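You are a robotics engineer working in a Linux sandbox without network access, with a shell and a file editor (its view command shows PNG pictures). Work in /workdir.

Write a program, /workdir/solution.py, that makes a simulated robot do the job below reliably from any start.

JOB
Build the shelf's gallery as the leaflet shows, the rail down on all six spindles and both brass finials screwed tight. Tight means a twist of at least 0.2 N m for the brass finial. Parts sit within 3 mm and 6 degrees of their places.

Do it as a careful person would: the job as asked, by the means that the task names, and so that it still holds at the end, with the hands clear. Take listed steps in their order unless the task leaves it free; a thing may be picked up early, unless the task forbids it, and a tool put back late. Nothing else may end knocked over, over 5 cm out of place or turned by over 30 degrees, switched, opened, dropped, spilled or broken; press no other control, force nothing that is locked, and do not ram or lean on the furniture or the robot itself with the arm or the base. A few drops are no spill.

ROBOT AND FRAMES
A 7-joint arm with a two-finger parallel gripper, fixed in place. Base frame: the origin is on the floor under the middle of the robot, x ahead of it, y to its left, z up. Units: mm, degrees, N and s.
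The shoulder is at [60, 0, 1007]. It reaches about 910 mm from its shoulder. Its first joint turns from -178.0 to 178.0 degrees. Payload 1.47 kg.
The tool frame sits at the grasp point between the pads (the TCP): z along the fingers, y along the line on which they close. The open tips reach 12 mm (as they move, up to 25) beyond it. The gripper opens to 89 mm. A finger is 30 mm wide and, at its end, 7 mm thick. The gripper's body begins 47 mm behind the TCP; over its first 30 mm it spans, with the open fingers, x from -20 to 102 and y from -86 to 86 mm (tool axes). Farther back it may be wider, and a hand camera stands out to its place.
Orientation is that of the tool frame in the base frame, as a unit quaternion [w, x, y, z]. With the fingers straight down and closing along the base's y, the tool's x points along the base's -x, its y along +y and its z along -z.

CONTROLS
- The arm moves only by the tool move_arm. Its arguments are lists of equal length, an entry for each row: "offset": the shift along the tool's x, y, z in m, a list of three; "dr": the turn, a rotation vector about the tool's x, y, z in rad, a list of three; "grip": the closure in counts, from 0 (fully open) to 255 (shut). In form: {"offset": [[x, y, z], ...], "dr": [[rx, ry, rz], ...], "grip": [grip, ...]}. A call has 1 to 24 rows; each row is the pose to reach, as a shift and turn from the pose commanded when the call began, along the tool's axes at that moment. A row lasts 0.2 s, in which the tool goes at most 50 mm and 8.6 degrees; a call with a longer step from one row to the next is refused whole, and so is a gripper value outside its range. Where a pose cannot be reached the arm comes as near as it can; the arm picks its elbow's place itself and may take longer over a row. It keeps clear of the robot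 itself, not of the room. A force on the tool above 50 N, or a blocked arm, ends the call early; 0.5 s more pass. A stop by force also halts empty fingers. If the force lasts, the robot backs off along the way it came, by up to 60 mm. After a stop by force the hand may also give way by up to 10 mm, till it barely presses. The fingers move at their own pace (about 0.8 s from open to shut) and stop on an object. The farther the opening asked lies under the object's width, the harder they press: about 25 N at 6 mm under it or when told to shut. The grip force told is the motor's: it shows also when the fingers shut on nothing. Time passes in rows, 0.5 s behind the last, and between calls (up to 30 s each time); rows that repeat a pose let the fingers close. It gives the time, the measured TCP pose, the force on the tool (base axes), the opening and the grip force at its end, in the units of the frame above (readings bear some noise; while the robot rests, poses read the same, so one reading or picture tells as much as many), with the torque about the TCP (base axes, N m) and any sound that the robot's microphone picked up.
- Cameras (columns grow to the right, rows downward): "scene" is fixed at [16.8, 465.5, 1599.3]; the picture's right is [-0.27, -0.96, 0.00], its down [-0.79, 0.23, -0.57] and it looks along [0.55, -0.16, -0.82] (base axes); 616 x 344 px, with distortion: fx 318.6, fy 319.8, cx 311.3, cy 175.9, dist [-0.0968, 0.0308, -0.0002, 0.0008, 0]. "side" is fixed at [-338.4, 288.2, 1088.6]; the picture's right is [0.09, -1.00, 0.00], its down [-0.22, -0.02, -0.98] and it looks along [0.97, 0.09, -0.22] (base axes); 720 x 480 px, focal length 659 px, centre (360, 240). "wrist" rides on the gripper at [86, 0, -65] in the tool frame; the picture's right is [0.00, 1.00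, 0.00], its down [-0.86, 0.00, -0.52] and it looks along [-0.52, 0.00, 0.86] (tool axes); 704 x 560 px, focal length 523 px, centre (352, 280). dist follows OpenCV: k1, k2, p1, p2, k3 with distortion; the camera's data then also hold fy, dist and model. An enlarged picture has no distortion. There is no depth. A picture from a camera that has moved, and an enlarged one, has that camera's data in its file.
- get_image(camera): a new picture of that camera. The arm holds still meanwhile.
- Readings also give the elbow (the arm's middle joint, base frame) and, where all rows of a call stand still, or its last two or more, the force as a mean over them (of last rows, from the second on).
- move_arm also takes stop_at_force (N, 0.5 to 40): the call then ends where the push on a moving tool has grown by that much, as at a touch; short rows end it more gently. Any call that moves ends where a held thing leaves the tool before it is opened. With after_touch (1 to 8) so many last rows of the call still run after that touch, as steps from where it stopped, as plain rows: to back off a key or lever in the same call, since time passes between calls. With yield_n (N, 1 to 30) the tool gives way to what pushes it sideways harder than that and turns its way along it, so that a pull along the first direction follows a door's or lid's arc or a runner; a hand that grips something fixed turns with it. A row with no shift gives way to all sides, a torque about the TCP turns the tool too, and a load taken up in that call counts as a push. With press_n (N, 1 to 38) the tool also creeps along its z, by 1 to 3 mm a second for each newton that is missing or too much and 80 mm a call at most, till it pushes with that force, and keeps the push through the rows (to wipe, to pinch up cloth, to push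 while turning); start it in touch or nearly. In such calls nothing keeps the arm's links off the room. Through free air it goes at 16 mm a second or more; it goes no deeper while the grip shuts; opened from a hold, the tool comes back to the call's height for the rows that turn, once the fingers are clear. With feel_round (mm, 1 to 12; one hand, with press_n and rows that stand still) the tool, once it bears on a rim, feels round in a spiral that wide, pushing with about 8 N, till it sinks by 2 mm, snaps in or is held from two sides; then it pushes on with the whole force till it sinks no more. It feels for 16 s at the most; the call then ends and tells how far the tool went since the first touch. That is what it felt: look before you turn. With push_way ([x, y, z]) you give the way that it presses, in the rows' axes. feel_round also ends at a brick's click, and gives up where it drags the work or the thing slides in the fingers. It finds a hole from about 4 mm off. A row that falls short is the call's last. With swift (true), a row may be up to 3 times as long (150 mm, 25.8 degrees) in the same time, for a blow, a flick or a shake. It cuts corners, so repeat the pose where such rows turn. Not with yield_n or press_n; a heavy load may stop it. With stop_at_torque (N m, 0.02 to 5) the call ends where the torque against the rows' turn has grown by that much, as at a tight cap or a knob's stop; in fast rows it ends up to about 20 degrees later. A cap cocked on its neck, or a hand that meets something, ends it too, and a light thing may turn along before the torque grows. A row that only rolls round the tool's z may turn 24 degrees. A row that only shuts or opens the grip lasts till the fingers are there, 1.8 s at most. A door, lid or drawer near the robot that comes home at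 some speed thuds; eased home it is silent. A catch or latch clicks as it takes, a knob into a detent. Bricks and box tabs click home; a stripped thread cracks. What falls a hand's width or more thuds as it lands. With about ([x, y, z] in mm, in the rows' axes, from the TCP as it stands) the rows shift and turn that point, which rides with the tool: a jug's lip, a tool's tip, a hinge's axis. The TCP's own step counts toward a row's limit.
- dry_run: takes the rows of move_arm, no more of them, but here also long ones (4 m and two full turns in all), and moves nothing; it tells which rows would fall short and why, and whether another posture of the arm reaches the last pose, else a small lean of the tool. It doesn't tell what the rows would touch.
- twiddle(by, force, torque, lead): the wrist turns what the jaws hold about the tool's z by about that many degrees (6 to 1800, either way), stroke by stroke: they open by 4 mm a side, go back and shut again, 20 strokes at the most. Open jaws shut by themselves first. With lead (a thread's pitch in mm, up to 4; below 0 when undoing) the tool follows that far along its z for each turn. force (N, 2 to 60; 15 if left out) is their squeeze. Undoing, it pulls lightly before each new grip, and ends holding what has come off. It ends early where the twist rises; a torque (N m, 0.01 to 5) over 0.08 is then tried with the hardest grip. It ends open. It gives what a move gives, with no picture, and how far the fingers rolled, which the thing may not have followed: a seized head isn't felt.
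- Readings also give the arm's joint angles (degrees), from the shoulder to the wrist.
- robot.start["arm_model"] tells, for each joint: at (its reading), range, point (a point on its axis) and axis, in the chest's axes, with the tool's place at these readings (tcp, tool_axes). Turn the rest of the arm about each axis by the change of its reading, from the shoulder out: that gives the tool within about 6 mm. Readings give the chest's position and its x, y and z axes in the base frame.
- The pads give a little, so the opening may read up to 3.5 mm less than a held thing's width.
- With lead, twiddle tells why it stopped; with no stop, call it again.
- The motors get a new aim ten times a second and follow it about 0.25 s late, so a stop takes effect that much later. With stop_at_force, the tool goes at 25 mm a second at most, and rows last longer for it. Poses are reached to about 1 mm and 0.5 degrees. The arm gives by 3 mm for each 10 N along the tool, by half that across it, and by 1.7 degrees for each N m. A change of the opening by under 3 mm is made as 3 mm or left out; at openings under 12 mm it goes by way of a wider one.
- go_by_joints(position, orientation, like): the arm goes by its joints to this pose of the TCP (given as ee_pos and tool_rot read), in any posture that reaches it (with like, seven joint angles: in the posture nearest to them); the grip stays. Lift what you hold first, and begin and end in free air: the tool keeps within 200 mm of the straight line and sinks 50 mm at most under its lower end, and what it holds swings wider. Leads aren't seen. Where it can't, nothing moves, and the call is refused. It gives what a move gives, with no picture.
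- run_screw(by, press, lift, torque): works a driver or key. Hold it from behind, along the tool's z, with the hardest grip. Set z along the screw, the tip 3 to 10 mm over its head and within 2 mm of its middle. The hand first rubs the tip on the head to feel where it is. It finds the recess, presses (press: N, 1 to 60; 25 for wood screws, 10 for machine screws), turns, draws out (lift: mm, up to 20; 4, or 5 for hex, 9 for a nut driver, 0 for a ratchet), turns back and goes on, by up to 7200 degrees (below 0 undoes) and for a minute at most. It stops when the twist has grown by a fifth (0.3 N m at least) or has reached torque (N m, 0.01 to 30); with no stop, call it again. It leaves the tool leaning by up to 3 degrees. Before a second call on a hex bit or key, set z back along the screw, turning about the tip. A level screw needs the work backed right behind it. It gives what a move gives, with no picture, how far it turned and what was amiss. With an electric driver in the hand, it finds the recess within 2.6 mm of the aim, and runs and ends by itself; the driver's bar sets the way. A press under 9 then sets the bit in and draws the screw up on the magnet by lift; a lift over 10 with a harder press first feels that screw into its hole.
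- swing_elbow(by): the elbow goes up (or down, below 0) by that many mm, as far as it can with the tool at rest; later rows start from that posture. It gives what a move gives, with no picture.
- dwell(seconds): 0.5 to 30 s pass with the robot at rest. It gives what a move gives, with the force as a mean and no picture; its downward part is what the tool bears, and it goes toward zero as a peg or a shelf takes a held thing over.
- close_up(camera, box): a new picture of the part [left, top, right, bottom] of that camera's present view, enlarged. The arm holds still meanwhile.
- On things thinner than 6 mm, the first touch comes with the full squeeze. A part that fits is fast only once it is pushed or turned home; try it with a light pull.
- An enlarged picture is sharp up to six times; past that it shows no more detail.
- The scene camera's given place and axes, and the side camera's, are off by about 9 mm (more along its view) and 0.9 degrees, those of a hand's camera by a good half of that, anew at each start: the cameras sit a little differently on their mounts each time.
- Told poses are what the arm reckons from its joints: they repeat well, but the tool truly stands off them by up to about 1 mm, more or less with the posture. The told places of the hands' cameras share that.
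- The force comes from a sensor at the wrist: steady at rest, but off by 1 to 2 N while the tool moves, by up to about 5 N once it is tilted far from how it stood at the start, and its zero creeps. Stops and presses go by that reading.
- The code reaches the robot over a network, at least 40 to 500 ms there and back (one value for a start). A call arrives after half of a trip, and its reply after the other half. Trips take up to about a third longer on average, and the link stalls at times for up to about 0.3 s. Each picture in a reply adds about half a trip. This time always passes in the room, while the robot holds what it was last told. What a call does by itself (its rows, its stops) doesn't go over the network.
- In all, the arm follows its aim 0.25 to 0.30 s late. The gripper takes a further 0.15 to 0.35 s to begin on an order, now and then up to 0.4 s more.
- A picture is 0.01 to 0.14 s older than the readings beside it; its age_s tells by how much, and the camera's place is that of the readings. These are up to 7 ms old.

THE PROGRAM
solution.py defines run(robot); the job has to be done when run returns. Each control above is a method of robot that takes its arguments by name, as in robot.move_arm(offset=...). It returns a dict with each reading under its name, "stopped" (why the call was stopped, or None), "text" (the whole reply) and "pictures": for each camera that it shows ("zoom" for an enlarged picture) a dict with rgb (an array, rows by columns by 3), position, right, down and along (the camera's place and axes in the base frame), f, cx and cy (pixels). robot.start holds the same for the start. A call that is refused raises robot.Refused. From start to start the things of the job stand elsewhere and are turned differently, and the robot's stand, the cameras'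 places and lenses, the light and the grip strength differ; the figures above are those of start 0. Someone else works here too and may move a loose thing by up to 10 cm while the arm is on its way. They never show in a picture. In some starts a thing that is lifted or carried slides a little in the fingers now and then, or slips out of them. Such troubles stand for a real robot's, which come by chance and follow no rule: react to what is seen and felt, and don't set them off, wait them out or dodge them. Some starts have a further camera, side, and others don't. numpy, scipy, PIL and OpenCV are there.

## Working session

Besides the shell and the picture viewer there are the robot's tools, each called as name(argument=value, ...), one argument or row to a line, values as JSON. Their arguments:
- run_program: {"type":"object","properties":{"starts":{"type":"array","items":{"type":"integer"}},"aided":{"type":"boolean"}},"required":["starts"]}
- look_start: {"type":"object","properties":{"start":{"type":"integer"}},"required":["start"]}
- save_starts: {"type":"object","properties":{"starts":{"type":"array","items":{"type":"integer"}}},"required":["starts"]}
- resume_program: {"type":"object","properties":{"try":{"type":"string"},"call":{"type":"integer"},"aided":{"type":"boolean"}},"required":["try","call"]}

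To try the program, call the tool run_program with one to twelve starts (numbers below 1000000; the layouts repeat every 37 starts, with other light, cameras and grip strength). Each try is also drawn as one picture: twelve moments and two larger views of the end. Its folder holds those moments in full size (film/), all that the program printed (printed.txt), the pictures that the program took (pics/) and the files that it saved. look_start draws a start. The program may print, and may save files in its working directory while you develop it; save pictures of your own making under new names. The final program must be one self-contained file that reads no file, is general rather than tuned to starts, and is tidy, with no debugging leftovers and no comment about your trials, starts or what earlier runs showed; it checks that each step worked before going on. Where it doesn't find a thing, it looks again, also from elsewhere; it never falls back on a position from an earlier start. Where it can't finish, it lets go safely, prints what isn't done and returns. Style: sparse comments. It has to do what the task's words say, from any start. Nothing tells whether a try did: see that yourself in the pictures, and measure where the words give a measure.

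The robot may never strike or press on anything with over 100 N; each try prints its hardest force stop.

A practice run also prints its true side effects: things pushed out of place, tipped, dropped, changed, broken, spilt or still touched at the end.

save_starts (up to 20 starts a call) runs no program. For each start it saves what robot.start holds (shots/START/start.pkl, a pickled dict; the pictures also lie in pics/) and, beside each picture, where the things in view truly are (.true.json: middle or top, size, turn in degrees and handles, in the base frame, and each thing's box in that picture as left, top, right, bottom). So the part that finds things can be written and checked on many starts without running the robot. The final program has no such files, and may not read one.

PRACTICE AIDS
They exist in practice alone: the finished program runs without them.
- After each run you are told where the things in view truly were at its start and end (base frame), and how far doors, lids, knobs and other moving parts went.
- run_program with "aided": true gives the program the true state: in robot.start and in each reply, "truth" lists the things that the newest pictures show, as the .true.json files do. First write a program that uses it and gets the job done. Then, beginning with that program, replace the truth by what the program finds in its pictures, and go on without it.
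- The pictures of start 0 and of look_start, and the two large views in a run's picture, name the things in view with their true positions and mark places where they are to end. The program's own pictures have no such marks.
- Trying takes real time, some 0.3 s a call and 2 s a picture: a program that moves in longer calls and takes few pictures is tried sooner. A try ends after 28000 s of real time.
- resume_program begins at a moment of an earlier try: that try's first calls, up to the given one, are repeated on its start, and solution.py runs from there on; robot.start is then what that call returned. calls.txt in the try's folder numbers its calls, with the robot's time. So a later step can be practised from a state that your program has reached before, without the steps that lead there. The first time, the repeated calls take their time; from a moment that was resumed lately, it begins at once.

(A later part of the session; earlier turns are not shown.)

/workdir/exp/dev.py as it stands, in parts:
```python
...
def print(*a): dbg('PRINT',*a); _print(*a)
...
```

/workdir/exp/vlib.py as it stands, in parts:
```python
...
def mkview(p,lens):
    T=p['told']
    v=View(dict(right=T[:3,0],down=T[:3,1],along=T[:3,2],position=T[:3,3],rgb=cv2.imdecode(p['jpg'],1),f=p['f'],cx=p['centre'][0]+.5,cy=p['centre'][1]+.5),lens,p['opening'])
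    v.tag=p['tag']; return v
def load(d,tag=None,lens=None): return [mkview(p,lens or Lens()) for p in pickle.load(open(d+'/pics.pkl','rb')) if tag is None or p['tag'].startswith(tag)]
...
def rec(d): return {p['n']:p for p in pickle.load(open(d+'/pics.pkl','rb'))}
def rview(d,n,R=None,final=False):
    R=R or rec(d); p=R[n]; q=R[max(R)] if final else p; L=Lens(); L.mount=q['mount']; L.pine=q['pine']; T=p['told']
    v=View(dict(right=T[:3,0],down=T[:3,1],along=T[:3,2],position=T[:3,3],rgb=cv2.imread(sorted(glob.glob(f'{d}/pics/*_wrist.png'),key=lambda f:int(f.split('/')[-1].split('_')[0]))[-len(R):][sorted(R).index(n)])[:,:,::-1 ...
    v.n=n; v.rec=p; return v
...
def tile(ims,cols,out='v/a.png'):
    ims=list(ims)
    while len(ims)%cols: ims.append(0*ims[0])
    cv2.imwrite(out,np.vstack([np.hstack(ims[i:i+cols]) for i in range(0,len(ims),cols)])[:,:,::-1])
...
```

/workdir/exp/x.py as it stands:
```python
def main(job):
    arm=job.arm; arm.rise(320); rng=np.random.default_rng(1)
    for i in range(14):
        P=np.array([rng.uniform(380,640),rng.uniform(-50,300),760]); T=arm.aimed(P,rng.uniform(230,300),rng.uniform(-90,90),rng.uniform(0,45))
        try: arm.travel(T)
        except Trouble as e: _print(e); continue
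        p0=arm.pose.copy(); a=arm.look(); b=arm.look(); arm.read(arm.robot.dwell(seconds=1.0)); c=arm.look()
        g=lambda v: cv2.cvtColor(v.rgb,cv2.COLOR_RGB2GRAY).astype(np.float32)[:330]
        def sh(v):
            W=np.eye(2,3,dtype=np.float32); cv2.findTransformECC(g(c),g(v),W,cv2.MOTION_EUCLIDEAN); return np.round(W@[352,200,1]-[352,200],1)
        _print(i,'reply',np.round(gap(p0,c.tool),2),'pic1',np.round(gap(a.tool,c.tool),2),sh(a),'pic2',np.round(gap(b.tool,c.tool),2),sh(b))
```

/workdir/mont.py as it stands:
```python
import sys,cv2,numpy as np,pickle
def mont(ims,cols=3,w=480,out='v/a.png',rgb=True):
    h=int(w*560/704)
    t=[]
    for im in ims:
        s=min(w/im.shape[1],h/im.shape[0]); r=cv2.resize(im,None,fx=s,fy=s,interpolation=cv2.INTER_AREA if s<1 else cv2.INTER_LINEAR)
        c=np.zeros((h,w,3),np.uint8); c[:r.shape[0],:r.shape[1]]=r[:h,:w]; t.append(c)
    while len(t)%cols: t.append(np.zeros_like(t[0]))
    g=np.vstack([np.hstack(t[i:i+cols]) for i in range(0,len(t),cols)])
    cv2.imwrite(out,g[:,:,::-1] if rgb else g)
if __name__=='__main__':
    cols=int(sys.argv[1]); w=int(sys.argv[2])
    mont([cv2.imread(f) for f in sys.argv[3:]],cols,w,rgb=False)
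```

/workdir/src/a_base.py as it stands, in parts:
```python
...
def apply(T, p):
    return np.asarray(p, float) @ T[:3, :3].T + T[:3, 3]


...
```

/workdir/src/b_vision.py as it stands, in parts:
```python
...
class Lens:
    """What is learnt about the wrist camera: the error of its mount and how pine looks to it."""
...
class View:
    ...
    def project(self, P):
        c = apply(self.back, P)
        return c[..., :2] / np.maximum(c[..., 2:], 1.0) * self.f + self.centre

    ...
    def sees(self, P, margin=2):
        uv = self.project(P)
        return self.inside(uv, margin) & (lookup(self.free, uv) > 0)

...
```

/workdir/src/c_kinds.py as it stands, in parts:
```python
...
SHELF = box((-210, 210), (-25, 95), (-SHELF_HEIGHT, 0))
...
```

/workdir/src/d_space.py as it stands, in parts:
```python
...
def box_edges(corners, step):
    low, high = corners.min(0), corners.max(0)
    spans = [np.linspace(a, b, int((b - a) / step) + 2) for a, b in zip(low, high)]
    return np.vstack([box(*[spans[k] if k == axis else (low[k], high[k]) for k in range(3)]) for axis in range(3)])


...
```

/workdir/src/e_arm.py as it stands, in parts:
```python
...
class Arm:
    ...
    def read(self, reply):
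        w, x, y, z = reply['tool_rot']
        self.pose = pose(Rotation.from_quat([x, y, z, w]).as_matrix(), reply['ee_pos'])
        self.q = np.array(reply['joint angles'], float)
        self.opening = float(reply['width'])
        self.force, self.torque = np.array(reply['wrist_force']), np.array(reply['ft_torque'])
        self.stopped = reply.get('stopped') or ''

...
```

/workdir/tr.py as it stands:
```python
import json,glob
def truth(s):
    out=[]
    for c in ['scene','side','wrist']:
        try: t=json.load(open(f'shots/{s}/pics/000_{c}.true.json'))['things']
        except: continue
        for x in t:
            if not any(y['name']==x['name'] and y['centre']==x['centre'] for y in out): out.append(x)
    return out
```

View /workdir/runs/064_start2022/film.png

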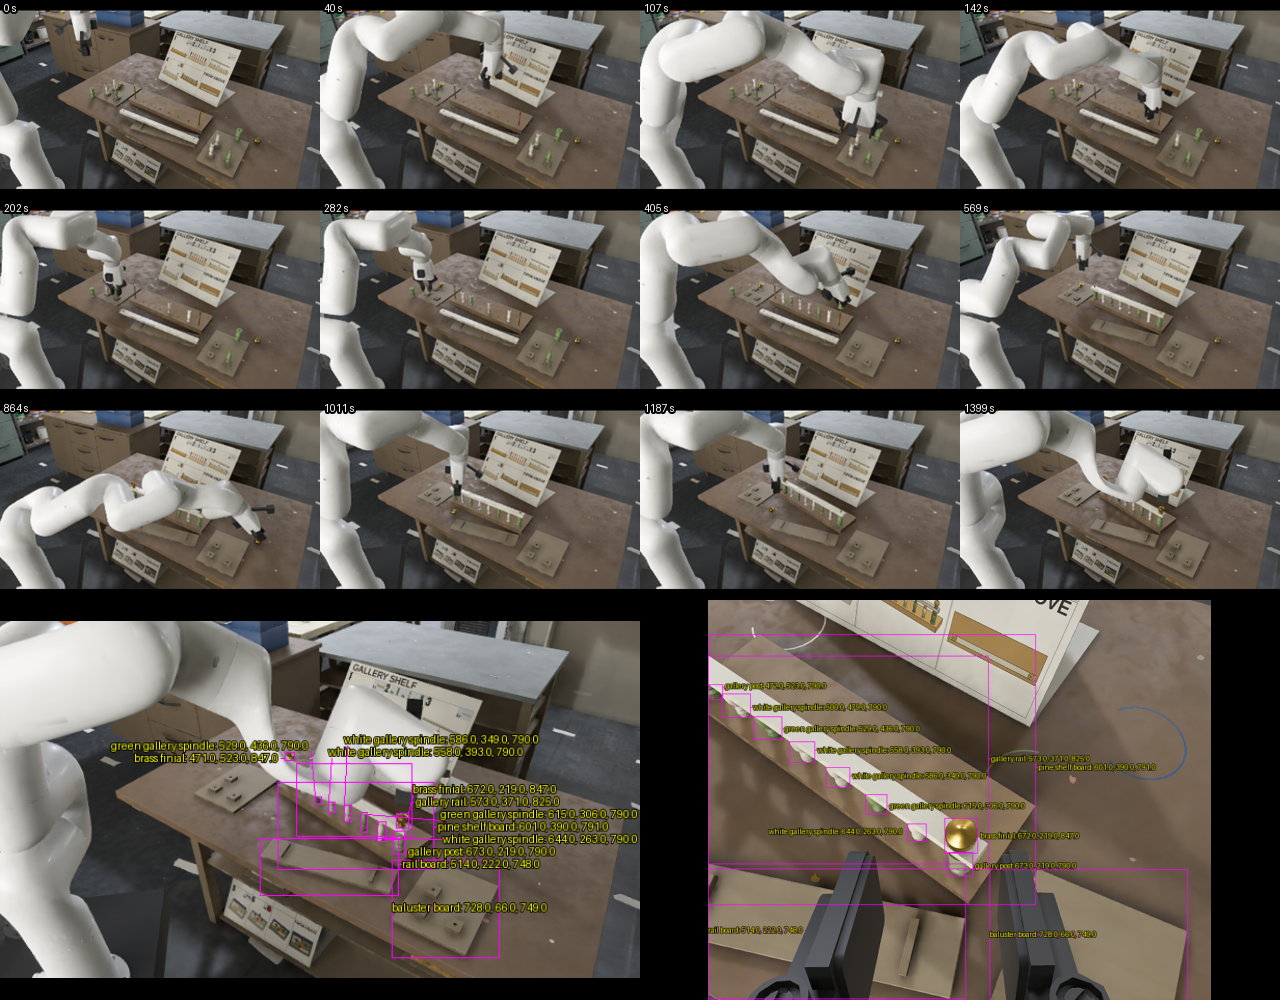

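```bash
cd /workdir && cat exp/vlib.py | head -50; python3 - <<'E'
import pickle
p=pickle.load(open('runs/064_start2022/pics.pkl','rb'))
print(type(p), (list(p.keys()) if isinstance(p,dict) else len(p)))
E
```

```text
import glob,pickle,sys,time
for f in sorted(glob.glob('/workdir/src/[a-y]_*.py')): exec(compile(open(f).read(),f,'exec'))
sys.path.insert(0,'/workdir')
from mont import mont
np.set_printoptions(suppress=True,precision=2,linewidth=170)
def draw(view,T,cont,im=None):
    im=view.rgb.copy() if im is None else im
    for pts,nr,_ in cont:
        for u,n in zip(view.project(apply(T,pts)),nr):
            cv2.line(im,tuple((u*16).astype(int)),tuple(((u+3*n)*16).astype(int)),(255,0,255),1,cv2.LINE_AA,4)
    return im
def mkview(p,lens):
    T=p['told']
    v=View(dict(right=T[:3,0],down=T[:3,1],along=T[:3,2],position=T[:3,3],rgb=cv2.imdecode(p['jpg'],1),f=p['f'],cx=p['centre'][0]+.5,cy=p['centre'][1]+.5),lens,p['opening'])
    v.tag=p['tag']; return v
def load(d,tag=None,lens=None): return [mkview(p,lens or Lens()) for p in pickle.load(open(d+'/pics.pkl','rb')) if tag is None or p['tag'].startswith(tag)]
def ba_lens(s):
    M,S=pickle.load(open('/workdir/exp/ba.pkl','rb'))[s]; L=Lens(); L.mount=M
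    P=apply(S,box(range(-160,161,20),(20,50,80),[0]))
    L.pine=np.median(np.vstack([lookup(v.logs,v.project(P[v.sees(P)])) for v in load(SETS[s],'holes',L)]),0); return L,S
from tr import truth
SETS={s:f'/workdir/runs/010_start{s}' for s in (1,4,16,20,26,35,7,23,36,19)}; SETS.update({s:f'/workdir/runs/009_start{s}' for s in (12,29)})
def true_row(s):
    b=[x for x in truth(s) if 'pine' in x['name']][0]
    S=pose(turn(UP,b['yaw']),b['centre'][:2]+[762]); return S@pose(np.eye(3),[0,-35,0])
def rec(d): return {p['n']:p for p in pickle.load(open(d+'/pics.pkl','rb'))}
def rview(d,n,R=None,final=False):
    R=R or rec(d); p=R[n]; q=R[max(R)] if final else p; L=Lens(); L.mount=q['mount']; L.pine=q['pine']; T=p['told']
    v=View(dict(right=T[:3,0],down=T[:3,1],along=T[:3,2],position=T[:3,3],rgb=cv2.imread(sorted(glob.glob(f'{d}/pics/*_wrist.png'),key=lambda f:int(f.split('/')[-1].split('_')[0]))[-len(R):][sorted(R).index(n)])[:,:,::-1].copy(),f=p['f'],cx=p['centre'][0]+.5,cy=p['centre'][1]+.5),L,p['opening'])
    v.n=n; v.rec=p; return v
KINDS={k.name:k for k in (WHITE,GREEN,POST,FINIAL)}
class FakeRobot:
    def __init__(s,n): s.start=pickle.load(open(f'/workdir/shots/{n}/start.pkl','rb'))
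def rscene(d,n):
    p=rec(d)[n]; arm=Arm(FakeRobot(0),Space(p['table'])); sc=Scene(arm); arm.lens.mount=p['mount']; arm.lens.pine=p['pine']; arm.q=p['q']; arm.aim=arm.pose=p['told']@inv(CAMERA); arm.opening=p['opening']
    sc.shelf,sc.seated,sc.rail,sc.railed,sc.capped,sc.leaflet,sc.top=(p[k] for k in 'shelf seated rail railed capped leaflet top'.split())
    sc.parts=[Part(KINDS[k],T) for k,T in p['parts']]; sc.boards=[(RAIL_BOARD if r else SPINDLE_BOARD,T) for r,T in p['boards']]; sc.furnish(); return sc
def crop(v,P,r=45,im=None,out=360):
    im=v.rgb if im is None else im; c=v.project(P); k=out/(2*r*v.scale(P))
    return cv2.warpAffine(im,np.array([[k,0,out/2-k*c[0]],[0,k,out/2-k*c[1]]]),(out,out),flags=cv2.INTER_CUBIC)
def tile(ims,cols,out='v/a.png'):
    ims=list(ims)
    while len(ims)%cols: ims.append(0*ims[0])
    cv2.imwrite(out,np.vstack([np.hstack(ims[i:i+cols]) for i in range(0,len(ims),cols)])[:,:,::-1])
def grey3(a): return (np.dstack([a]*3)*255).astype(np.uint8)
<class 'list'> 45
```

```bash
cd /workdir && python3 - <<'E'
exec(open('exp/vlib.py').read())
d='runs/064_start2022'
R=rec(d)
print(sorted(R))
ims=[]
for n in (418,422,430,437,439,443,459,467,469):
    p=R[n]; v=mkview(p,Lens()); v.lens.mount=p['mount']
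    im=v.rgb.copy()
    S=R[418]['shelf']
    for P in apply(S,box_edges(SHELF,6)):
        if v.sees(P[None])[0]:
            u=v.project(P[None])[0]; cv2.circle(im,tuple(u.astype(int)),1,(255,0,255),-1)
    cv2.putText(im,str(n),(10,30),0,1,(255,255,0),2)
    ims.append(cv2.resize(im,(470,374)))
tile(ims,3)
E
```

```text
[359, 363, 369, 377, 384, 386, 390, 400, 402, 404, 406, 408, 410, 412, 414, 416, 418, 422, 430, 437, 439, 443, 459, 467, 469, 471, 473, 475, 477, 479, 481, 483, 485, 487, 489, 491, 494, 496, 498, 501, 503, 506, 513, 523, 525]Traceback (most recent call last):
  File "<stdin>", line 7, in <module>
  File "<string>", line 14, in mkview
KeyError: 'jpg'
```

View /workdir/v/a.png

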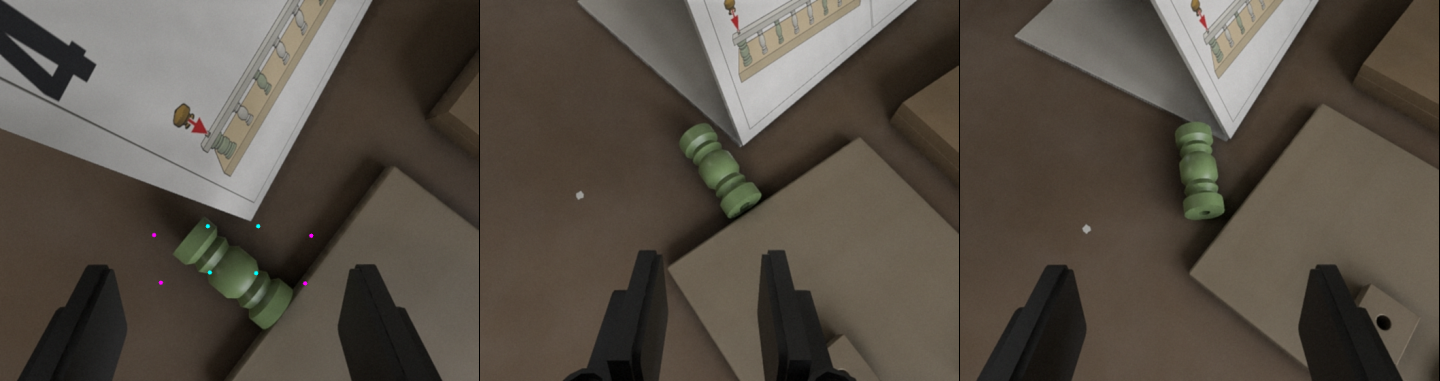

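```bash
cd /workdir && python3 - <<'E'
exec(open('exp/vlib.py').read())
d='runs/064_start2022'
R=rec(d)
ims=[]
for n in (418,422,430,437,439,443,459,467,469):
    v=rview(d,n,R)
    im=v.rgb.copy()
    S=R[418]['shelf']
    for P in apply(S,box_edges(SHELF,6)):
        if v.sees(P[None])[0]:
            u=v.project(P[None])[0]; cv2.circle(im,tuple(int(a) for a in u),2,(255,0,255),-1)
    cv2.putText(im,str(n),(10,30),0,1,(255,255,0),2)
    ims.append(cv2.resize(im,(470,374)))
tile(ims,3)
E
```

```text
(no output)
```

View /workdir/v/a.png

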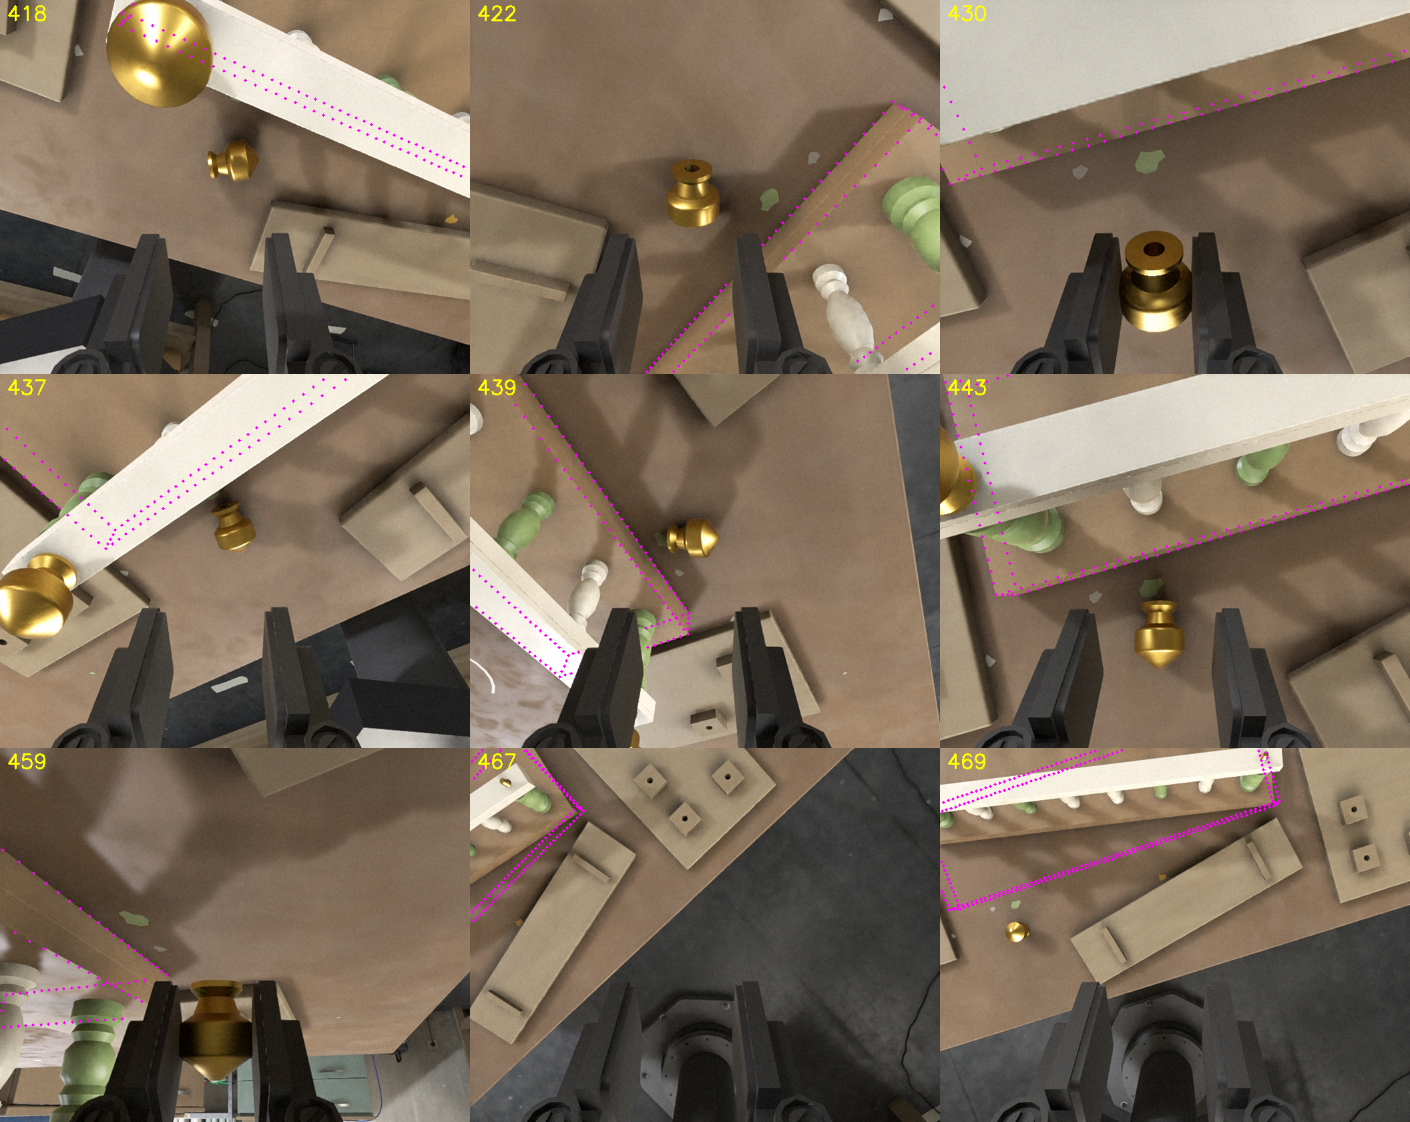

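```bash
cd /workdir && grep -n "#45[0-9]\|#46[0-9]" runs/064_start2022/log.txt | cut -c1-330; sed -n 1,400p src/z_*.py | head -80
```

```text
89:        #450 move_arm 2  p [433.1 441.9 915. ] F [ 0.3 -0.6 -1.9] w 24.4 
90:        #451 move_arm 2  p [442.9 458.5 923.2] F [ 0.5  0.1 -1.4] w 24.4 
91:        #452 move_arm 2  p [444.5 468.1 928.3] F [ 0.8  0.1 -1.5] w 24.4 
92:        #453 move_arm 2  p [441.3 469.9 928.7] F [ 0.6  0.4 -1.3] w 24.4 
93:        #454 move_arm 2  p [432.2 462.8 923.9] F [ 0.4  0.1 -1.6] w 24.4 
94:        #455 move_arm 3  p [420.7 445.5 914.4] F [ 0.4  0.1 -1.3] w 24.4 
95:        #456 move_arm 3  p [406.3 418.2 903. ] F [ 0.4  0.2 -1.3] w 24.4 
96:        #457 move_arm 3  p [392.  379.8 891.8] F [ 0.5  0.5 -0.8] w 24.4 
97:        #458 move_arm 4  p [391.5 380.5 802. ] F [ 0.6  0.3 -0.7] w 24.4 
99:        #460 move_arm 1  p [392.1 381.9 800. ] F [ 0.5  0.2 -1. ] w 24.4 
100:        #461 move_arm 14 {'stop_at_force': 2.5} p [391.4 382.2 772. ] F [0.7 0.5 0.2] w 24.4 stopped in row 11: TOUCH
102:      #462 move_arm 2  p [391.4 382.2 772. ] F [ 0.6  0.4 -0.3] w 31.6 
103:      #463 move_arm 4  p [391.9 382.  827.1] F [ 0.9  0.1 -0.4] w 31.6 
110:  #464 move_arm 11 {'stop_at_force': 8} p [392.2 382.3 882.5] F [ 0.5  0.7 -0.6] w 31.6 sed: can't read src/z_*.py: No such file or directory
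```

```bash
cd /workdir && cat src/i_job.py
```

```text
class Hand:
    """Takes, carries and sets down things; a kind of None stands for the rail."""

    def __init__(self, planner):
        self.planner, self.scene, self.arm, self.space = planner, planner.scene, planner.arm, planner.space
        self.kind = self.hold = None
        self.width = self.girth = Arm.FULL

    def carrying(self, kind, hold):
        self.kind, self.hold = kind, hold
        self.arm.load = None if hold is None else apply(hold, kind.points if kind else box_edges(RAIL, 15))

    def hover(self, grasp):
        self.arm.open_to(grasp.opening)
        self.arm.travel(shifted(grasp.tool, HOVER * way_up(grasp.tool)))
        return self.arm.look()

    def reach_down(self, tool):
        arm, up = self.arm, way_up(tool)
        arm.go(shifted(tool, ((arm.aim[:3, 3] - tool[:3, 3]) @ up) * up))
        if arm.touch(tool):
            if (arm.aim[:3, 3] - tool[:3, 3]) @ up > 2.5:
                raise Trouble('the fingers met something')
            arm.go(shifted(arm.aim, up))

    def close_on(self, tool, grasp, kind):
        """Comes down to a thing, shuts the fingers, checks that it is between them and lifts it."""
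        arm = self.arm
        self.width, self.girth = grasp.width, min(grasp.width, 2 * kind.radius if kind else 24)
        self.planner.failed.append(tool)
        self.reach_down(tool)
        # A part that is taken askew may wedge as it turns between the fingers.
        arm.open_to(grasp.shut, **({'yield_n': 8} if kind and self.width > self.girth else {}))
        if not self.girth - 6 < arm.opening < self.width + 2:
            arm.open_to(max(grasp.opening, arm.opening + 7))
            raise Trouble('the fingers did not close on it')
        self.carrying(kind, inv(arm.pose) @ tool @ grasp.hold)
        start = arm.aim
        arm.follow([shifted(start, d * UP) for d in (3, 6, 9, 13, 19, 26) + (() if kind else (38, HOVER))])
        arm.open_to(0)
        self.check_hold()
        self.planner.failed.pop()

    def take(self, part, grasp):
        view = self.hover(grasp)
        shift = np.zeros(3)
        points = apply(part.pose, part.kind.points[::3])
        if np.mean(view.sees(points) & ~self.space.hidden(view.eye, points, [part])) > 0.5:
            seen, share = fit_part([view], part, (2.5, 1.2, 0.6), (1, 1, 1, 2, 2), self.space)
            shift = seen.centre - part.centre
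            if share < 0.4 or norm(shift) > 3.5:
                raise Trouble('the %s has moved' % part.kind.name)
        self.close_on(shifted(grasp.tool, shift), grasp, part.kind)
        self.scene.parts.remove(part)
        self.scene.furnish()

    def take_rail(self, grasp):
        scene = self.scene
        seen, share = fit(lambda x: nudged(scene.rail, x), (0.01, 1, 0.3, 0.3, 0.1, 0.3), [self.hover(grasp)],
                          lambda view, T: visible(view, T, rail_contour(view, T), self.space, ['rail']), (2.5, 1.2, 0.6))
        if share < 0.4 or gap(seen, scene.rail)[0] > 3.5:
            raise Trouble('the rail has moved')
        self.close_on(seen @ inv(scene.rail) @ grasp.tool, grasp, None)
        scene.rail = None
        scene.furnish()

    def holds(self):
        return self.hold is not None and self.arm.opening > self.girth - 8

    def check_hold(self):
        if not self.holds():
            raise Trouble('it slipped out of the fingers')

    def let_go(self, rise=HOVER):
        arm = self.arm
        arm.open_to(max(self.width, arm.opening - 7) + 7)
        self.carrying(None, None)
        arm.line(shifted(arm.aim, rise * way_up(arm.aim)), 15)

    def measure_hold(self, view):
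        """Finds how the thing sits in the fingers; returns whether it has slid."""
        self.check_hold()
        hold, share = fit_held(view, self.kind, self.hold) if self.kind else fit_held_rail(view, self.hold)
        if share < (0.4 if self.kind else 0.3):
            raise Trouble('it does not show in the fingers')
        slide, twist = gap(self.hold, hold)
        self.carrying(self.kind, hold)
        return slide > 4 or twist > 6

    def carry(self, targets, rise):
        """Brings what is held over the best of the targets, and returns that one."""
        _, target = self.planner.setting(self.hold, targets, self.width, (), rise, self.kind is not None)
        if target is None:
            raise Trouble('no way to set it down')
        hover = shifted(target @ inv(self.hold), rise * UP)
        if self.kind is None and self.space.load_clearance(apply(hover, self.arm.load)) < 14:
            hover = shifted(hover, max(0, self.scene.shelf[2, 3] + ROD.head + 15 - target[2, 3] - rise) * UP)
        self.planner.failed.append(hover)
        self.arm.travel(hover)
        self.check_hold()
        self.planner.failed.pop()
        return target

    def line_up(self, place, rise):
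        """Holds the thing over its place on the shelf, and returns the tool's pose that puts it there."""
        arm, scene = self.arm, self.scene
        for _ in range(4):
            targets = [(0, place)] if self.kind else self.planner.either_end([(0, place)], arm.aim @ self.hold)
            target = self.carry(targets, rise)
            view, before = arm.look(), scene.shelf
            astray = self.measure_hold(view)
            if not scene.track_shelf([view]):
                hover = arm.aim
                if not scene.track_shelf(scene.close_views(place[None, :3, 3], 260, list(self.space.solids))):
                    raise Trouble('the shelf is not where it was')
                arm.travel(hover)
            place, target = (scene.shelf @ inv(before) @ T for T in (place, target))
            if not astray:
                return target @ inv(self.hold)
        raise Trouble('it keeps sliding in the fingers')

    def height_over(self, tool):
        return self.arm.pose[2, 3] - tool[2, 3]

    def move_to_height(self, tool, height, force, gently=9):
        """Goes straight up or down to that height over a pose; returns whether it met something."""
        met = self.arm.touch(shifted(self.arm.aim, (tool[2, 3] + height - self.arm.aim[2, 3]) * UP), force, gently)
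        self.check_hold()
        return met

    def land(self, targets, measure=True):
        """Lowers what is held onto the best of the targets, till it touches."""
        arm = self.arm
        target = self.carry(targets, 30)
        if measure and self.measure_hold(arm.look()):
            target = self.carry(targets, 30)
        tool = target @ inv(self.hold)
        arm.go(shifted(tool, 28 * UP))
        self.move_to_height(tool, -8, 2.5, 13)
        return self.height_over(tool)

    def set_down(self, targets, measure=True):
        self.land(targets, measure)
        part = Part(self.kind, self.arm.pose @ self.hold)
        self.let_go()
        self.scene.parts.append(part)
        self.scene.furnish()
        return part

    def lay_rail(self, targets):
        """Sets the rail down; if it leans, the upper fingertip tips it over from just under its ridge."""
        arm = self.arm
        self.land(targets)
        if angle(arm.aim[:3, 2], -UP) > 20:
            ridge = apply(arm.aim @ self.hold, RAIL[:4] * [0, 1, 1])[:, 2].max()
            arm.open_to(arm.opening + 3.2)
            self.carrying(None, None)
            tip = apply(arm.aim, box([0], (-arm.opening / 2, arm.opening / 2), [tip_reach(arm.opening)]))[:, 2].max()
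            back = way_up(arm.aim)
            arm.line(shifted(arm.aim, max(0, ridge - 2.8 - tip) / back[2] * back), 3)
            arm.line(shifted(arm.aim, 11 * unit(flat(back))), 1.5, stop_at_force=6)
        self.let_go()

    def put_away(self):
        """Sets down whatever is held, just as it is held, and takes the hand clear."""
        arm = self.arm
        if self.holds():
            arm.line(shifted(arm.aim, max(1, self.space.table + 110 - arm.lowest(arm.aim)) * UP), 5, stop_at_force=4)
            if 'force' not in arm.stopped:
                T = arm.aim @ self.hold
                foot = (arm.load @ arm.aim[2, :3]).min() + arm.aim[2, 3] - T[2, 3]
                try:
                    spots = [(cost, pose(T[:3, :3], P - foot * UP)) for cost, P in self.planner.spots(T[:3, 3])]
                    self.land(spots if self.kind else self.planner.beds(T), False)
                except Trouble:
                    if self.holds():
                        arm.line(shifted(arm.aim, (self.space.table - 5 - arm.lowest(arm.aim)) * UP), 3, stop_at_force=2.5)
        if arm.counts == arm.counts_for(0):
            arm.open_to(max(self.width, arm.opening) + 7)
        self.carrying(None, None)
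        if arm.lowest(arm.aim) < self.space.table + 130:
            arm.line(shifted(arm.aim, HOVER * way_up(arm.aim)), 5, stop_at_force=8)


class Job:
    """The steps of the leaflet, each checked, and tried again after a fresh look if it fails."""
    TIGHT, PATIENCE = 0.3, 20

    def __init__(self, robot):
        self.space = Space(740)
        self.arm = Arm(robot, self.space)
        self.scene = Scene(self.arm)
        self.planner = Planner(self.scene)
        self.hand = Hand(self.planner)
        self.rail_ready = False
        self.tight, self.tried = set(), []

    def tries(self, part):
        return sum(norm(part.centre - P) < 20 for P in self.tried)

    def choose(self, kinds):
        """The loose part to do next; last come those that gave trouble, and those at the table's edge, which may be marks on the floor."""
        parts = [part for part in self.scene.parts if part.kind in kinds]
        if not parts:
            raise Trouble('a %s is missing' % kinds[0].name)
        part = min(parts, key=lambda p: (self.tries(p), p.kind is POST,
                                         norm(p.centre - self.arm.pose[:3, 3]) - 20 * min(within(self.scene.top, p.centre), 50)))
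        self.tried.append(part.centre)
        return part

    def nearest(self, slots, part):
        return min(slots, key=lambda k: norm(self.scene.slot(k)[:3, 3] - part.centre))

    def restage(self, part, step):
        """Sets a part down where it is easier to take: on its foot if that can be done, or else lying."""
        kind = part.kind
        spots = self.planner.spots(part.centre, [part], on_shelf=self.scene.railed or kind is not FINIAL)
        cost, grasp, targets = math.inf, None, []
        if not kind.pegged:
            targets = [(cost + abs(tilt) / 2, resting(kind, tilt, P)) for cost, P in spots for tilt in (0, 10, -10)]
            cost, grasp = self.planner.grasp(part, targets, SLIGHT_PITCHES)
        if cost > 125 + 40 * step:
            lying = [(cost + 100 * (tilt > 104), resting(kind, sign * tilt, P))
                     for cost, P in self.planner.lying_spots(part) for tilt in (76, 104, kind.tilts[-1]) for sign in (1, -1)]
            _, other = self.planner.grasp(part, lying, PITCHES, skews=(0, 30, -30, 50, -50, 90))
            if other:
                grasp, targets = other, lying
        if grasp is None:
            return self.uncover(part)
        self.hand.take(part, grasp)
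        return self.hand.set_down(targets, grasp.width == 2 * kind.radius)

    def uncover(self, part):
        """Lays the rail aside from a part that has rolled under it or against it."""
        scene = self.scene
        if scene.rail is None or plan_gap(scene.rail, part) > 20:
            raise Trouble('no way to take the %s' % part.kind.name)
        scene.inspect_rail()
        self.move_rail([(cost, T) for cost, T in self.planner.beds(scene.rail) if plan_gap(T, part) > 22])
        return part

    def move_rail(self, beds):
        _, grasp = self.planner.rail_grasp(beds, rough=True)
        self.rail_ready = grasp is None
        if grasp is None:
            raise Trouble('no way to take the rail')
        self.hand.take_rail(grasp)
        self.hand.lay_rail(beds)
        self.scene.survey()

    def perched(self):
        """A part that lies on the brink of a board, so that a jolt would send it toward the table's edge."""
        for part in self.scene.parts:
            brinks = [(corners.max(0) - np.abs(apply(inv(T), part.centre)))[:2].min() for corners, T in self.scene.boards]
            lying = abs(part.axis[2]) < 0.5 and part.centre[2] > self.space.table + 15
            if lying and any(abs(d) < 9 for d in brinks) and within(self.scene.top, part.centre) < 170 and not self.tries(part):
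                return part

    def fetch(self, part, place, rise, pitches, pads=PADS):
        """Takes a part in a grasp that can bring it to its place."""
        for step in range(5):
            part = self.scene.inspect(part)
            _, grasp = self.planner.grasp(part, [(0, place)], pitches, rise, pads=pads)
            if grasp:
                return self.hand.take(part, grasp)
            part = self.restage(part, step)
        raise Trouble('the %s cannot be taken the right way' % part.kind.name)

    def seat_next(self):
        """Puts a spindle in its hole or a post on its rod."""
        arm, scene, hand = self.arm, self.scene, self.hand
        free = [k for k in range(len(ROW)) if k not in scene.seated]
        part = self.choose([ROW[k] for k in free])
        k = self.nearest([k for k in free if ROW[k] is part.kind], part)
        entry = ROD.head if part.kind is POST else PEGS[-1][0] - part.kind.head
        self.fetch(part, scene.place_of(k), entry + 25, SLIGHT_PITCHES)
        for attempt in range(4):
            tool = hand.line_up(scene.place_of(k), entry + 22)
            arm.go(shifted(tool, (entry + 20) * UP))
            if hand.move_to_height(tool, entry - 5, 3) or attempt:
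                arm.press(**({'feel_round': 4} if attempt else {}))
            if hand.height_over(tool) < entry - 4:
                hand.move_to_height(tool, -6, 5)
            if hand.height_over(tool) < 2:
                break
            hand.move_to_height(tool, entry + 22, 15, 2)
        else:
            raise Trouble('the %s does not go in' % part.kind.name)
        hand.let_go(75)
        scene.seated.add(k)
        scene.furnish()
        if not scene.is_seated([arm.look()], k):
            views = scene.close_views(apply(scene.place_of(k), part.kind.points[::15]), 220, [('seated', k)])
            scene.track_shelf(views)
            if not scene.is_seated(views, k):
                raise Trouble('the %s does not stand in its place' % part.kind.name)

    def handle_rail(self):
        """Gets the rail to lie ready and, once the row stands, puts it on."""
        scene, planner = self.scene, self.planner
        if len(scene.seated) == len(ROW):
            scene.check_gallery()
            if len(scene.seated) < len(ROW) or scene.railed:
                return scene.survey()
        scene.inspect_rail()
        _, grasp = planner.rail_grasp(planner.either_end([(0, scene.rail_place())], scene.rail))
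        self.rail_ready = grasp is not None
        if grasp is None:
            self.move_rail(planner.beds(scene.rail))
        elif len(scene.seated) == len(ROW):
            self.hand.take_rail(grasp)
            self.mount_rail()

    def mount_rail(self):
        """Lowers the rail over the rods, which it hides; each miss tells which end is off and narrows the search."""
        arm, scene, hand = self.arm, self.scene, self.hand
        entry = ROD.head - RAIL_LEVEL
        place, search = hand.line_up(scene.rail_place(), entry + 15) @ hand.hold, RodSearch()
        for _ in range(14):
            tool = slid(place, search.guess()) @ inv(hand.hold)
            arm.go(shifted(tool, (entry + 12) * UP))
            torque = arm.torque
            blocked = hand.move_to_height(tool, entry - 5, 4)
            rail = inv(place) @ arm.pose @ hand.hold
            if not blocked and abs((arm.torque - torque) @ place[:3, 1]) <= 0.12:
                hand.move_to_height(tool, -3, 8, 14)
            if hand.height_over(tool) < 2:
                break
            tipping = (arm.torque - torque) @ place[:3, 1]
            search.learn(rail, [blocked or tipping > 0.12, blocked or tipping < -0.12])
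            hand.move_to_height(tool, entry + 15, 15, 2)
            if hand.measure_hold(arm.look()):
                place = hand.line_up(scene.rail_place(), entry + 15) @ hand.hold
        else:
            raise Trouble('the rail does not go down')
        hand.let_go()
        scene.railed = True
        scene.furnish()
        scene.check_gallery()
        if not scene.railed:
            raise Trouble('the rail is not down')

    def cap_next(self):
        """Sets a finial on a rod so that its thread catches, and screws it down."""
        arm, scene, hand = self.arm, self.scene, self.hand
        part = self.choose([FINIAL])
        k = self.nearest({0, 7} - scene.capped, part)
        entry = ROD.head - RAIL_LEVEL - np.ptp(RAIL[:, 2])
        self.fetch(part, scene.finial_place(k), HOVER, [0], PADS[:2])
        for attempt in range(5):
            tool = hand.line_up(scene.finial_place(k), entry + 22)
            arm.go(shifted(tool, (entry + 20) * UP))
            hand.move_to_height(tool, 2, 3, 12)
            arm.press(**({'feel_round': 3} if attempt % 2 else {}))
            if hand.move_to_height(tool, entry + 22, 2.5, 30) and hand.height_over(tool) < entry:
                break
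        else:
            raise Trouble('the finial does not catch its thread')
        hand.carrying(None, None)
        scene.capped.add(k)
        scene.furnish()
        self.screw(k)

    def resume_screwing(self, k):
        scene, hand, width = self.scene, self.hand, 2 * FINIAL.radius
        views = scene.check_gallery()
        if k in scene.capped:
            hold, place = holding(FINIAL, 0), shifted(scene.finial_place(k), scene.finial_height(views, k) * UP)
            _, target = self.planner.setting(hold, [(0, place)], width + 7, [('finial', k)])
            if target is None:
                raise Trouble('no way to reach the finial')
            hand.hover(Grasp(target @ inv(hold), width + 14, hold, width))
            hand.width = width
            hand.reach_down(target @ inv(hold))
            self.screw(k)

    def screw(self, k):
        arm, scene = self.arm, self.scene
        for _ in range(6):
            arm.twiddle(1080, force=15, torque=self.TIGHT, lead=1)
            if arm.stopped:
                break
        slipped = re.search(r'at about ([\d.]+) N m', arm.stopped)
        twist = float(slipped[1]) if slipped else self.TIGHT * ('torque asked' in arm.stopped)
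        scene.dragged(k, arm.pose[:3, 3])
        self.hand.let_go()
        views = scene.close_views(apply(scene.finial_place(k), FINIAL.points[::15]), 200, [('finial', k), ('rod', k)])
        scene.track_shelf(views)
        height = scene.finial_height(views, k)
        if twist < 0.23 or height is None or height > 1.5:
            raise Trouble('the finial is not tight')
        self.tight.add(k)

    def undone(self):
        scene = self.scene
        return ([ROW[k].name + ' %d is not in its place' % (k + 1) for k in range(len(ROW)) if k not in scene.seated]
                + ['the rail is not down'] * (not scene.railed)
                + ['finial %d is not tight' % (i + 1) for i, k in enumerate((0, 7)) if k not in self.tight & scene.capped])

    def step(self):
        scene = self.scene
        if not scene.railed and (not self.rail_ready or len(scene.seated) == len(ROW)):
            self.handle_rail()
        elif part := self.perched():
            self.tried.append(part.centre)
            self.restage(scene.inspect(part), 0)
        elif not scene.railed:
            self.seat_next()
        elif scene.capped - self.tight:
            self.resume_screwing(min(scene.capped - self.tight))
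        else:
            self.cap_next()

    def run(self):
        scene, troubles, stale = self.scene, 0, False
        for _ in range(80):
            try:
                if stale:
                    self.hand.put_away()
                if scene.top is None:
                    scene.begin()
                elif stale:
                    scene.survey()
                if (stale or not scene.seated) and scene.lacks():
                    scene.survey(wide=True)
                stale = False
                self.tight &= scene.capped
                if not self.undone():
                    break
                self.step()
            except (Trouble, self.arm.robot.Refused) as trouble:
                print('looking again:', trouble)
                troubles, stale = troubles + 1, True
                if troubles > self.PATIENCE:
                    break
        try:
            self.hand.put_away()
            self.arm.rise(250)
        except (Trouble, self.arm.robot.Refused) as trouble:
            print('could not draw back:', trouble)
        print('not done: ' + '; '.join(self.undone()) if self.undone() else 'the gallery is built')


def run(robot):
    Job(robot).run()
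```

```bash
cd /workdir && ls exp/*dev* src* -d; cat build.sh; sed -n 100,122p runs/064_start2022/log.txt | cut -c1-300; cat exp/dev*.py 2>/dev/null | head -70
```

```text
exp/dev.py
src
#!/bin/bash
# ./build.sh            -> final solution.py ; ./build.sh dev [exp/x.py] -> with logging
cd /workdir; cat src/[a-y]_*.py > solution.py
[ "$1" = dev ] && cat exp/dev.py $2 >> solution.py
python3 -m py_compile solution.py && wc -l solution.py
        #461 move_arm 14 {'stop_at_force': 2.5} p [391.4 382.2 772. ] F [0.7 0.5 0.2] w 24.4 stopped in row 11: TOUCH
      < land -0.01  23s
      #462 move_arm 2  p [391.4 382.2 772. ] F [ 0.6  0.4 -0.3] w 31.6 
      #463 move_arm 4  p [391.9 382.  827.1] F [ 0.9  0.1 -0.4] w 31.6 
    < set_down finial@[384.4 394.  759.9]/10  25s
  < restage finial@[384.4 394.  759.9]/10  51s
    ! inspect no clear way for the arm
  ! cap_next no clear way for the arm
PRINT looking again: no clear way for the arm
> put_away
  #464 move_arm 11 {'stop_at_force': 8} p [392.2 382.3 882.5] F [ 0.5  0.7 -0.6] w 31.6 
> survey
  < track_shelf 0 share 0.09 d [-0.54 -0.97 -0.15] r [ 0.    0.   -0.27] [467, 469, 471] 4s
  < track_shelf 0 share 0.12 d [-0.12  1.94  0.05] r [ 0.    0.   -0.24] [467, 469, 471] 3s
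  ! survey the shelf is not to be found
PRINT looking again: the shelf is not to be found
> put_away
> survey
  #493 dwell  {'seconds': 0.5} p [ 411.7  487.6 1087.4] F [ 0.5  0.1 -0.6] w 31.6 
  < track_shelf 0 share 0.09 d [-0.01 -1.57 -0.08] r [0.   0.   0.12] [485, 487, 489] 4s
  < track_shelf 0.66 share 0.66 d [3.09 0.08 0.22] r [ 0.    0.   -0.92] [485, 487, 489] 
    standing finial -2.38 share 0.82 d [-0.15 -0.18 -2.38] r [ 0.74 -0.26 -0.  ] [485, 487, 489]
  < audit None seated [0, 1, 2, 3, 4, 5, 6, 7] railed True capped {0} 


import pickle as _pk, functools as _ft, os as _os, time as _tm, traceback as _tb
np.set_printoptions(suppress=True,precision=2,linewidth=190)
_LOG=open('log.txt','w'); _print=print
def dbg(*a): _print(*a,file=_LOG,flush=True)
_PICS=[]; _N=[0]; _D=[0]; _TRUTH=[None]; _JOB=[None]
def _fmt(x):
    if isinstance(x,Part): return '%s@%s/%.0f'%(x.kind.name,np.round(x.centre,1),angle(x.axis,UP))
    if isinstance(x,Kind): return x.name
    if isinstance(x,Grasp): return 'G(psi%.0f lean%.0f x%.0f z%.0f open%s w%.0f)'%(math.degrees(math.atan2(x.hold[0,2],-x.hold[2,2])),angle(x.tool[:3,2],-UP),x.hold[0,3],x.hold[2,3],x.opening,x.width)
    if isinstance(x,np.ndarray): return 'T%s z%s'%(np.round(x[:3,3],1),np.round(x[:3,2],2)) if x.shape==(4,4) else (str(np.round(x,1)) if x.size<8 else 'arr')
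    if isinstance(x,(float,np.floating)): return '%.2f'%x
    if isinstance(x,View): return 'v%d'%x.n
    if isinstance(x,(tuple,list)): return '('+' '.join(map(_fmt,x))+')' if len(x)<7 else 'list%d'%len(x)
    if isinstance(x,(int,str,bool,np.bool_,type(None))): return str(x)
    return '.'
def _trace(cls,name,after=None,quiet=False):
    f=getattr(cls,name) if cls else globals()[name]
    def g(*a,**k):
        if not quiet: dbg('  '*_D[0]+'>',name,*[_fmt(x) for x in a[bool(cls):]])
        _D[0]+=1; t0=_tm.time()
        try: r=f(*a,**k)
        except Trouble as e: dbg('  '*_D[0]+'!',name,e); raise
        finally: _D[0]-=1
        if r is not None or after: dbg('  '*_D[0]+'<',name,_fmt(r),after(*a) if after else '','%.0fs'%(_tm.time()-t0) if _tm.time()-t0>3 else '')
        return r
    setattr(cls,name,g) if cls else globals().__setitem__(name,g)
class _Robot:
    def __init__(s,r): s.r=r; s.start=r.start; s.Refused=r.Refused
    def __getattr__(s,n):
        def f(**k):
            try: r=getattr(s.r,n)(**k)
            except s.r.Refused as e: dbg('  '*_D[0]+'REFUSED',n,e,np.array(k.get('like',0)),np.array(k.get('position',0)),_JOB[0].arm.q); raise
            _N[0]+=1
            if r.get('truth'): _TRUTH[0]=r['truth']
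            if n not in('get_image','go_by_joints','close_up','dry_run') or r.get('stopped'):
                dbg('  '*_D[0]+'#%d'%_N[0],n,len(k.get('grip',[])) or '',{a:b for a,b in k.items() if a not in('offset','dr','grip','position','orientation','like')} or '','p',np.array(r['ee_pos']),'F',np.array(r['wrist_force']),'w',r['width'],(r.get('stopped') or '').replace('the force on the tool changed by as much as was asked; the commanded pose now lies on the row\'s line, as far along as the tool got','TOUCH'),
                    *([l for l in r['text'].split('\n') if not l.startswith(('time','ee_pos','tool_rot','wrist_force','width','grasp_f','joint','elbow','chest'))] if n=='twiddle' or 'sound' in r['text'] or 'feel_round' in k or 'stop_at_torque' in k else []))
            return r
        return f
_oldlook=Arm.look
def _look(self,*a,**k):
    v=_oldlook(self,*a,**k); v.n=_N[0]; j=_JOB[0]
    _PICS.append(dict(n=v.n,told=v.told,f=v.f,centre=v.centre,opening=v.opening,mount=self.lens.mount,pine=self.lens.pine,q=self.q,hold=j and j.hand.hold,kind=j and j.hand.kind and j.hand.kind.name,width=j and j.hand.width,ready=j and j.rail_ready,tight=j and set(j.tight),shelf=j and j.scene.shelf,seated=j and set(j.scene.seated),truth=_TRUTH[0],
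        parts=j and [(p.kind.name,p.pose) for p in j.scene.parts],rail=j and j.scene.rail,railed=j and j.scene.railed,capped=j and set(j.scene.capped),boards=j and [(c is RAIL_BOARD,T) for c,T in j.scene.boards],leaflet=j and j.scene.leaflet,top=j and j.scene.top,table=self.space.table))
    return v
Arm.look=_look
_oldfit=fit
def fit(place,spreads,views,contour,reaches):
    T,share=_oldfit(place,spreads,views,contour,reaches); _LAST[:]=[share,inv(place(np.zeros(len(spreads))))@T,[v.n for v in views][:3]]
    return T,share
_LAST=[]
def _last(*a): return 'share %.2f d %s r %s %s'%(_LAST[0],_LAST[1][:3,3],np.degrees(rotvec(_LAST[1][:3,:3])),_LAST[2])
def _stock(sc,*a): return 'table %.1f rail %s boards %d leaflet %s parts %s'%(sc.space.table,_fmt(sc.rail),len(sc.boards),sc.leaflet is not None,' '.join(_fmt(p) for p in sc.parts))
def _mh(h,v):
    if not h.kind: return 'rail hold %s pitch %.1f'%(h.hold[:3,3],90-angle(h.hold[:3,0],UP))
    return 'share %.2f d %s r %.1f v%d'%(_FH[0],_FH[1][:3,3],np.degrees(rotvec(_FH[1][:3,:3]))[1],v.n)
_FH=[0,0]; _oldfh=fit_held
def fit_held(view,kind,hold):
    r=_oldfh(view,kind,hold); _FH[:]=[r[1],inv(hold)@r[0]]; return r
_oldroute=Arm.route
def _route(self,goal):
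    r=_oldroute(self,goal)
    if self.load is not None and len(r)>1: dbg('  '*_D[0]+'route',[int(self.lowest(self.model.frames(q)[0,-1])-self.space.table) for q in [self.q]+r],'turn %.0f'%np.abs(goal-self.q).max())
    return r
Arm.route=_route
_oldlearn=RodSearch.learn
def _learn(self,rail,missed): dbg('  '*_D[0]+'rods',(apply(rail,SLOTS[::7])-SLOTS[::7]).ravel(),missed); _oldlearn(self,rail,missed)
RodSearch.learn=_learn
```

```bash
cd /workdir && grep -n "def survey" -A42 src/g_scene.py; grep -n "def furnish" -A40 src/g_scene.py
```

```text
113:    def survey(self, wide=False):
114-        """Looks over the whole table again."""
115-        views = self.overview(wide)
116-        share = self.track_shelf(views)
117-        if share < 0.45:
118-            before = self.shelf
119-            row, _ = find_row(views, self.space.table + SHELF_HEIGHT, self.seated, self.railed)
120-            self.shelf = row if row[:3, 0] @ before[:3, 0] > 0 else slid(row, [0, 0, 0, 180])
121-            self.furnish()
122-            if self.track_shelf(views) <= share:
123-                self.shelf = before
124-                self.furnish()
125-                if not share:
126-                    raise Trouble('the shelf is not to be found')
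127-        self.audit(views)
128-        self.take_stock(views)
129-
130-    def take_stock(self, views):
131-        table = self.space.table
132-        plan = Plan(views, table)
133-        self.leaflet = find_leaflet(plan, table, self.shelf)
134-        taken = plan.cover(self.shelf, SHELF) | (1 - plan.cover(np.eye(4), np.column_stack([self.top, np.zeros(4)])))
135-        if self.leaflet is not None:
136-            taken |= plan.cover(self.leaflet, LEAFLET * [1.3, 2, 1])
137-        self.rail = None
138-        if not self.railed:
139-            rough = max((plan.match(rail_pattern(plan, z), z, range(180)) for z in table + np.array([10, 28, 95])), key=lambda m: m[1])
140-            rail, share = fit_rail(views, rough[0])
141-            self.rail = rail if rough[1] > 0.5 and share > 0.5 else None
142-        self.boards = find_boards(plan, table, taken, 0 * taken if self.rail is None else plan.cover(self.rail, RAIL * [1, 1.3, 1]))
143-        self.find_loose(views)
144-        self.boards = [(corners, T if corners is RAIL_BOARD else self.board_way(views, T)) for corners, T in self.boards]
145-        self.furnish()
146-
147-    def board_way(self, views, T):
148-        """A spindle board's pose, turned so that its holders are where spindles stand or holes show."""
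149-        def signs(T):
150-            holes = apply(T, HOLDERS)
151-            standing = sum(any(norm(flat(p.centre - P)) < 8 and p.kind.pegged for p in self.parts) for P in holes)
152-            dark = [lookup(cv2.dilate(v.spots(v.scale(P)), np.ones((7, 7))), v.project(P)) for v in views for P in holes if v.sees(P)]
153-            return standing + 3 * np.mean(dark or [0])
154-        return max((T, slid(T, [0, 0, 0, 180])), key=signs)
155-
49:    def furnish(self):
50-        things = self.fixtures() + [(part, part.pose, part.kind) for part in self.parts]
51-        self.space.solids = {name: Solid(T, shape.points if isinstance(shape, Kind) else shape) for name, T, shape in things}
52-
53-    def sweep(self, middle, stations):
54-        """Pictures from high up, wherever the arm can go; a station is a radius and a bearing from middle."""
55-        views = []
56-        for radius, offset in stations:
57-            P = flat(self.arm.model.shoulder) + radius * heading(middle + offset) + self.space.table * UP
58-            if self.top is None or within(self.top, P) > -40:
59-                with suppress(Trouble):
60-                    self.arm.travel(self.arm.aimed(P, 450, middle + offset, 35 if radius > 600 else 25))
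61-                views.append(self.arm.look())
62-        return views
63-
64-    def overview(self, wide=False):
65-        stations = [(490, d) for d in (-38, -13, 13, 38)] + [(690, d) for d in (46, 23, 0, -23, -46)]
66-        if wide:
67-            stations = ([(530, d) for d in (-65, -45, -25, 0, 25, 45, 65)] + [(730, d) for d in (68, 52, 36, 18, -18, -36, -52, -68)]
68-                        + [(400, d) for d in (-40, 0, 40)])
69-        aside = (0, 5, -5, 9, -9)[self.surveys % 5]
70-        self.surveys += 1
71-        return self.sweep(bearing(self.shelf[:3, 3] - self.arm.model.shoulder) + aside, stations)
72-
73-    def begin(self):
74-        """Finds the shelf, learns the camera's mount and the table's height on it, and finds the rest."""
75-        arm, lens = self.arm, self.arm.lens
76-        camera = arm.robot.start['pictures']['scene']
77-        eye, ray = np.array(camera['position']), np.array(camera['along'])
78-        middle = bearing(eye + ray * (self.space.table - eye[2]) / ray[2] - arm.model.shoulder)
79-        arm.rise(320)
80-        views = []
81-        for station in [(radius, d) for radius in (530, 690) for d in (10, -10, 30, -30, 50, -50, 75, -75)]:
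82-            views += self.sweep(middle, [station])
83-            self.shelf, score = find_row(views, self.space.table + SHELF_HEIGHT, (), False)
84-            if score > 0.8:
85-                break
86-        if score < 0.5:
87-            raise Trouble('the shelf is nowhere to be seen')
88-        wide = self.overview()
89-        self.shelf, _ = find_row(wide, self.shelf[2, 3], (), False)
```

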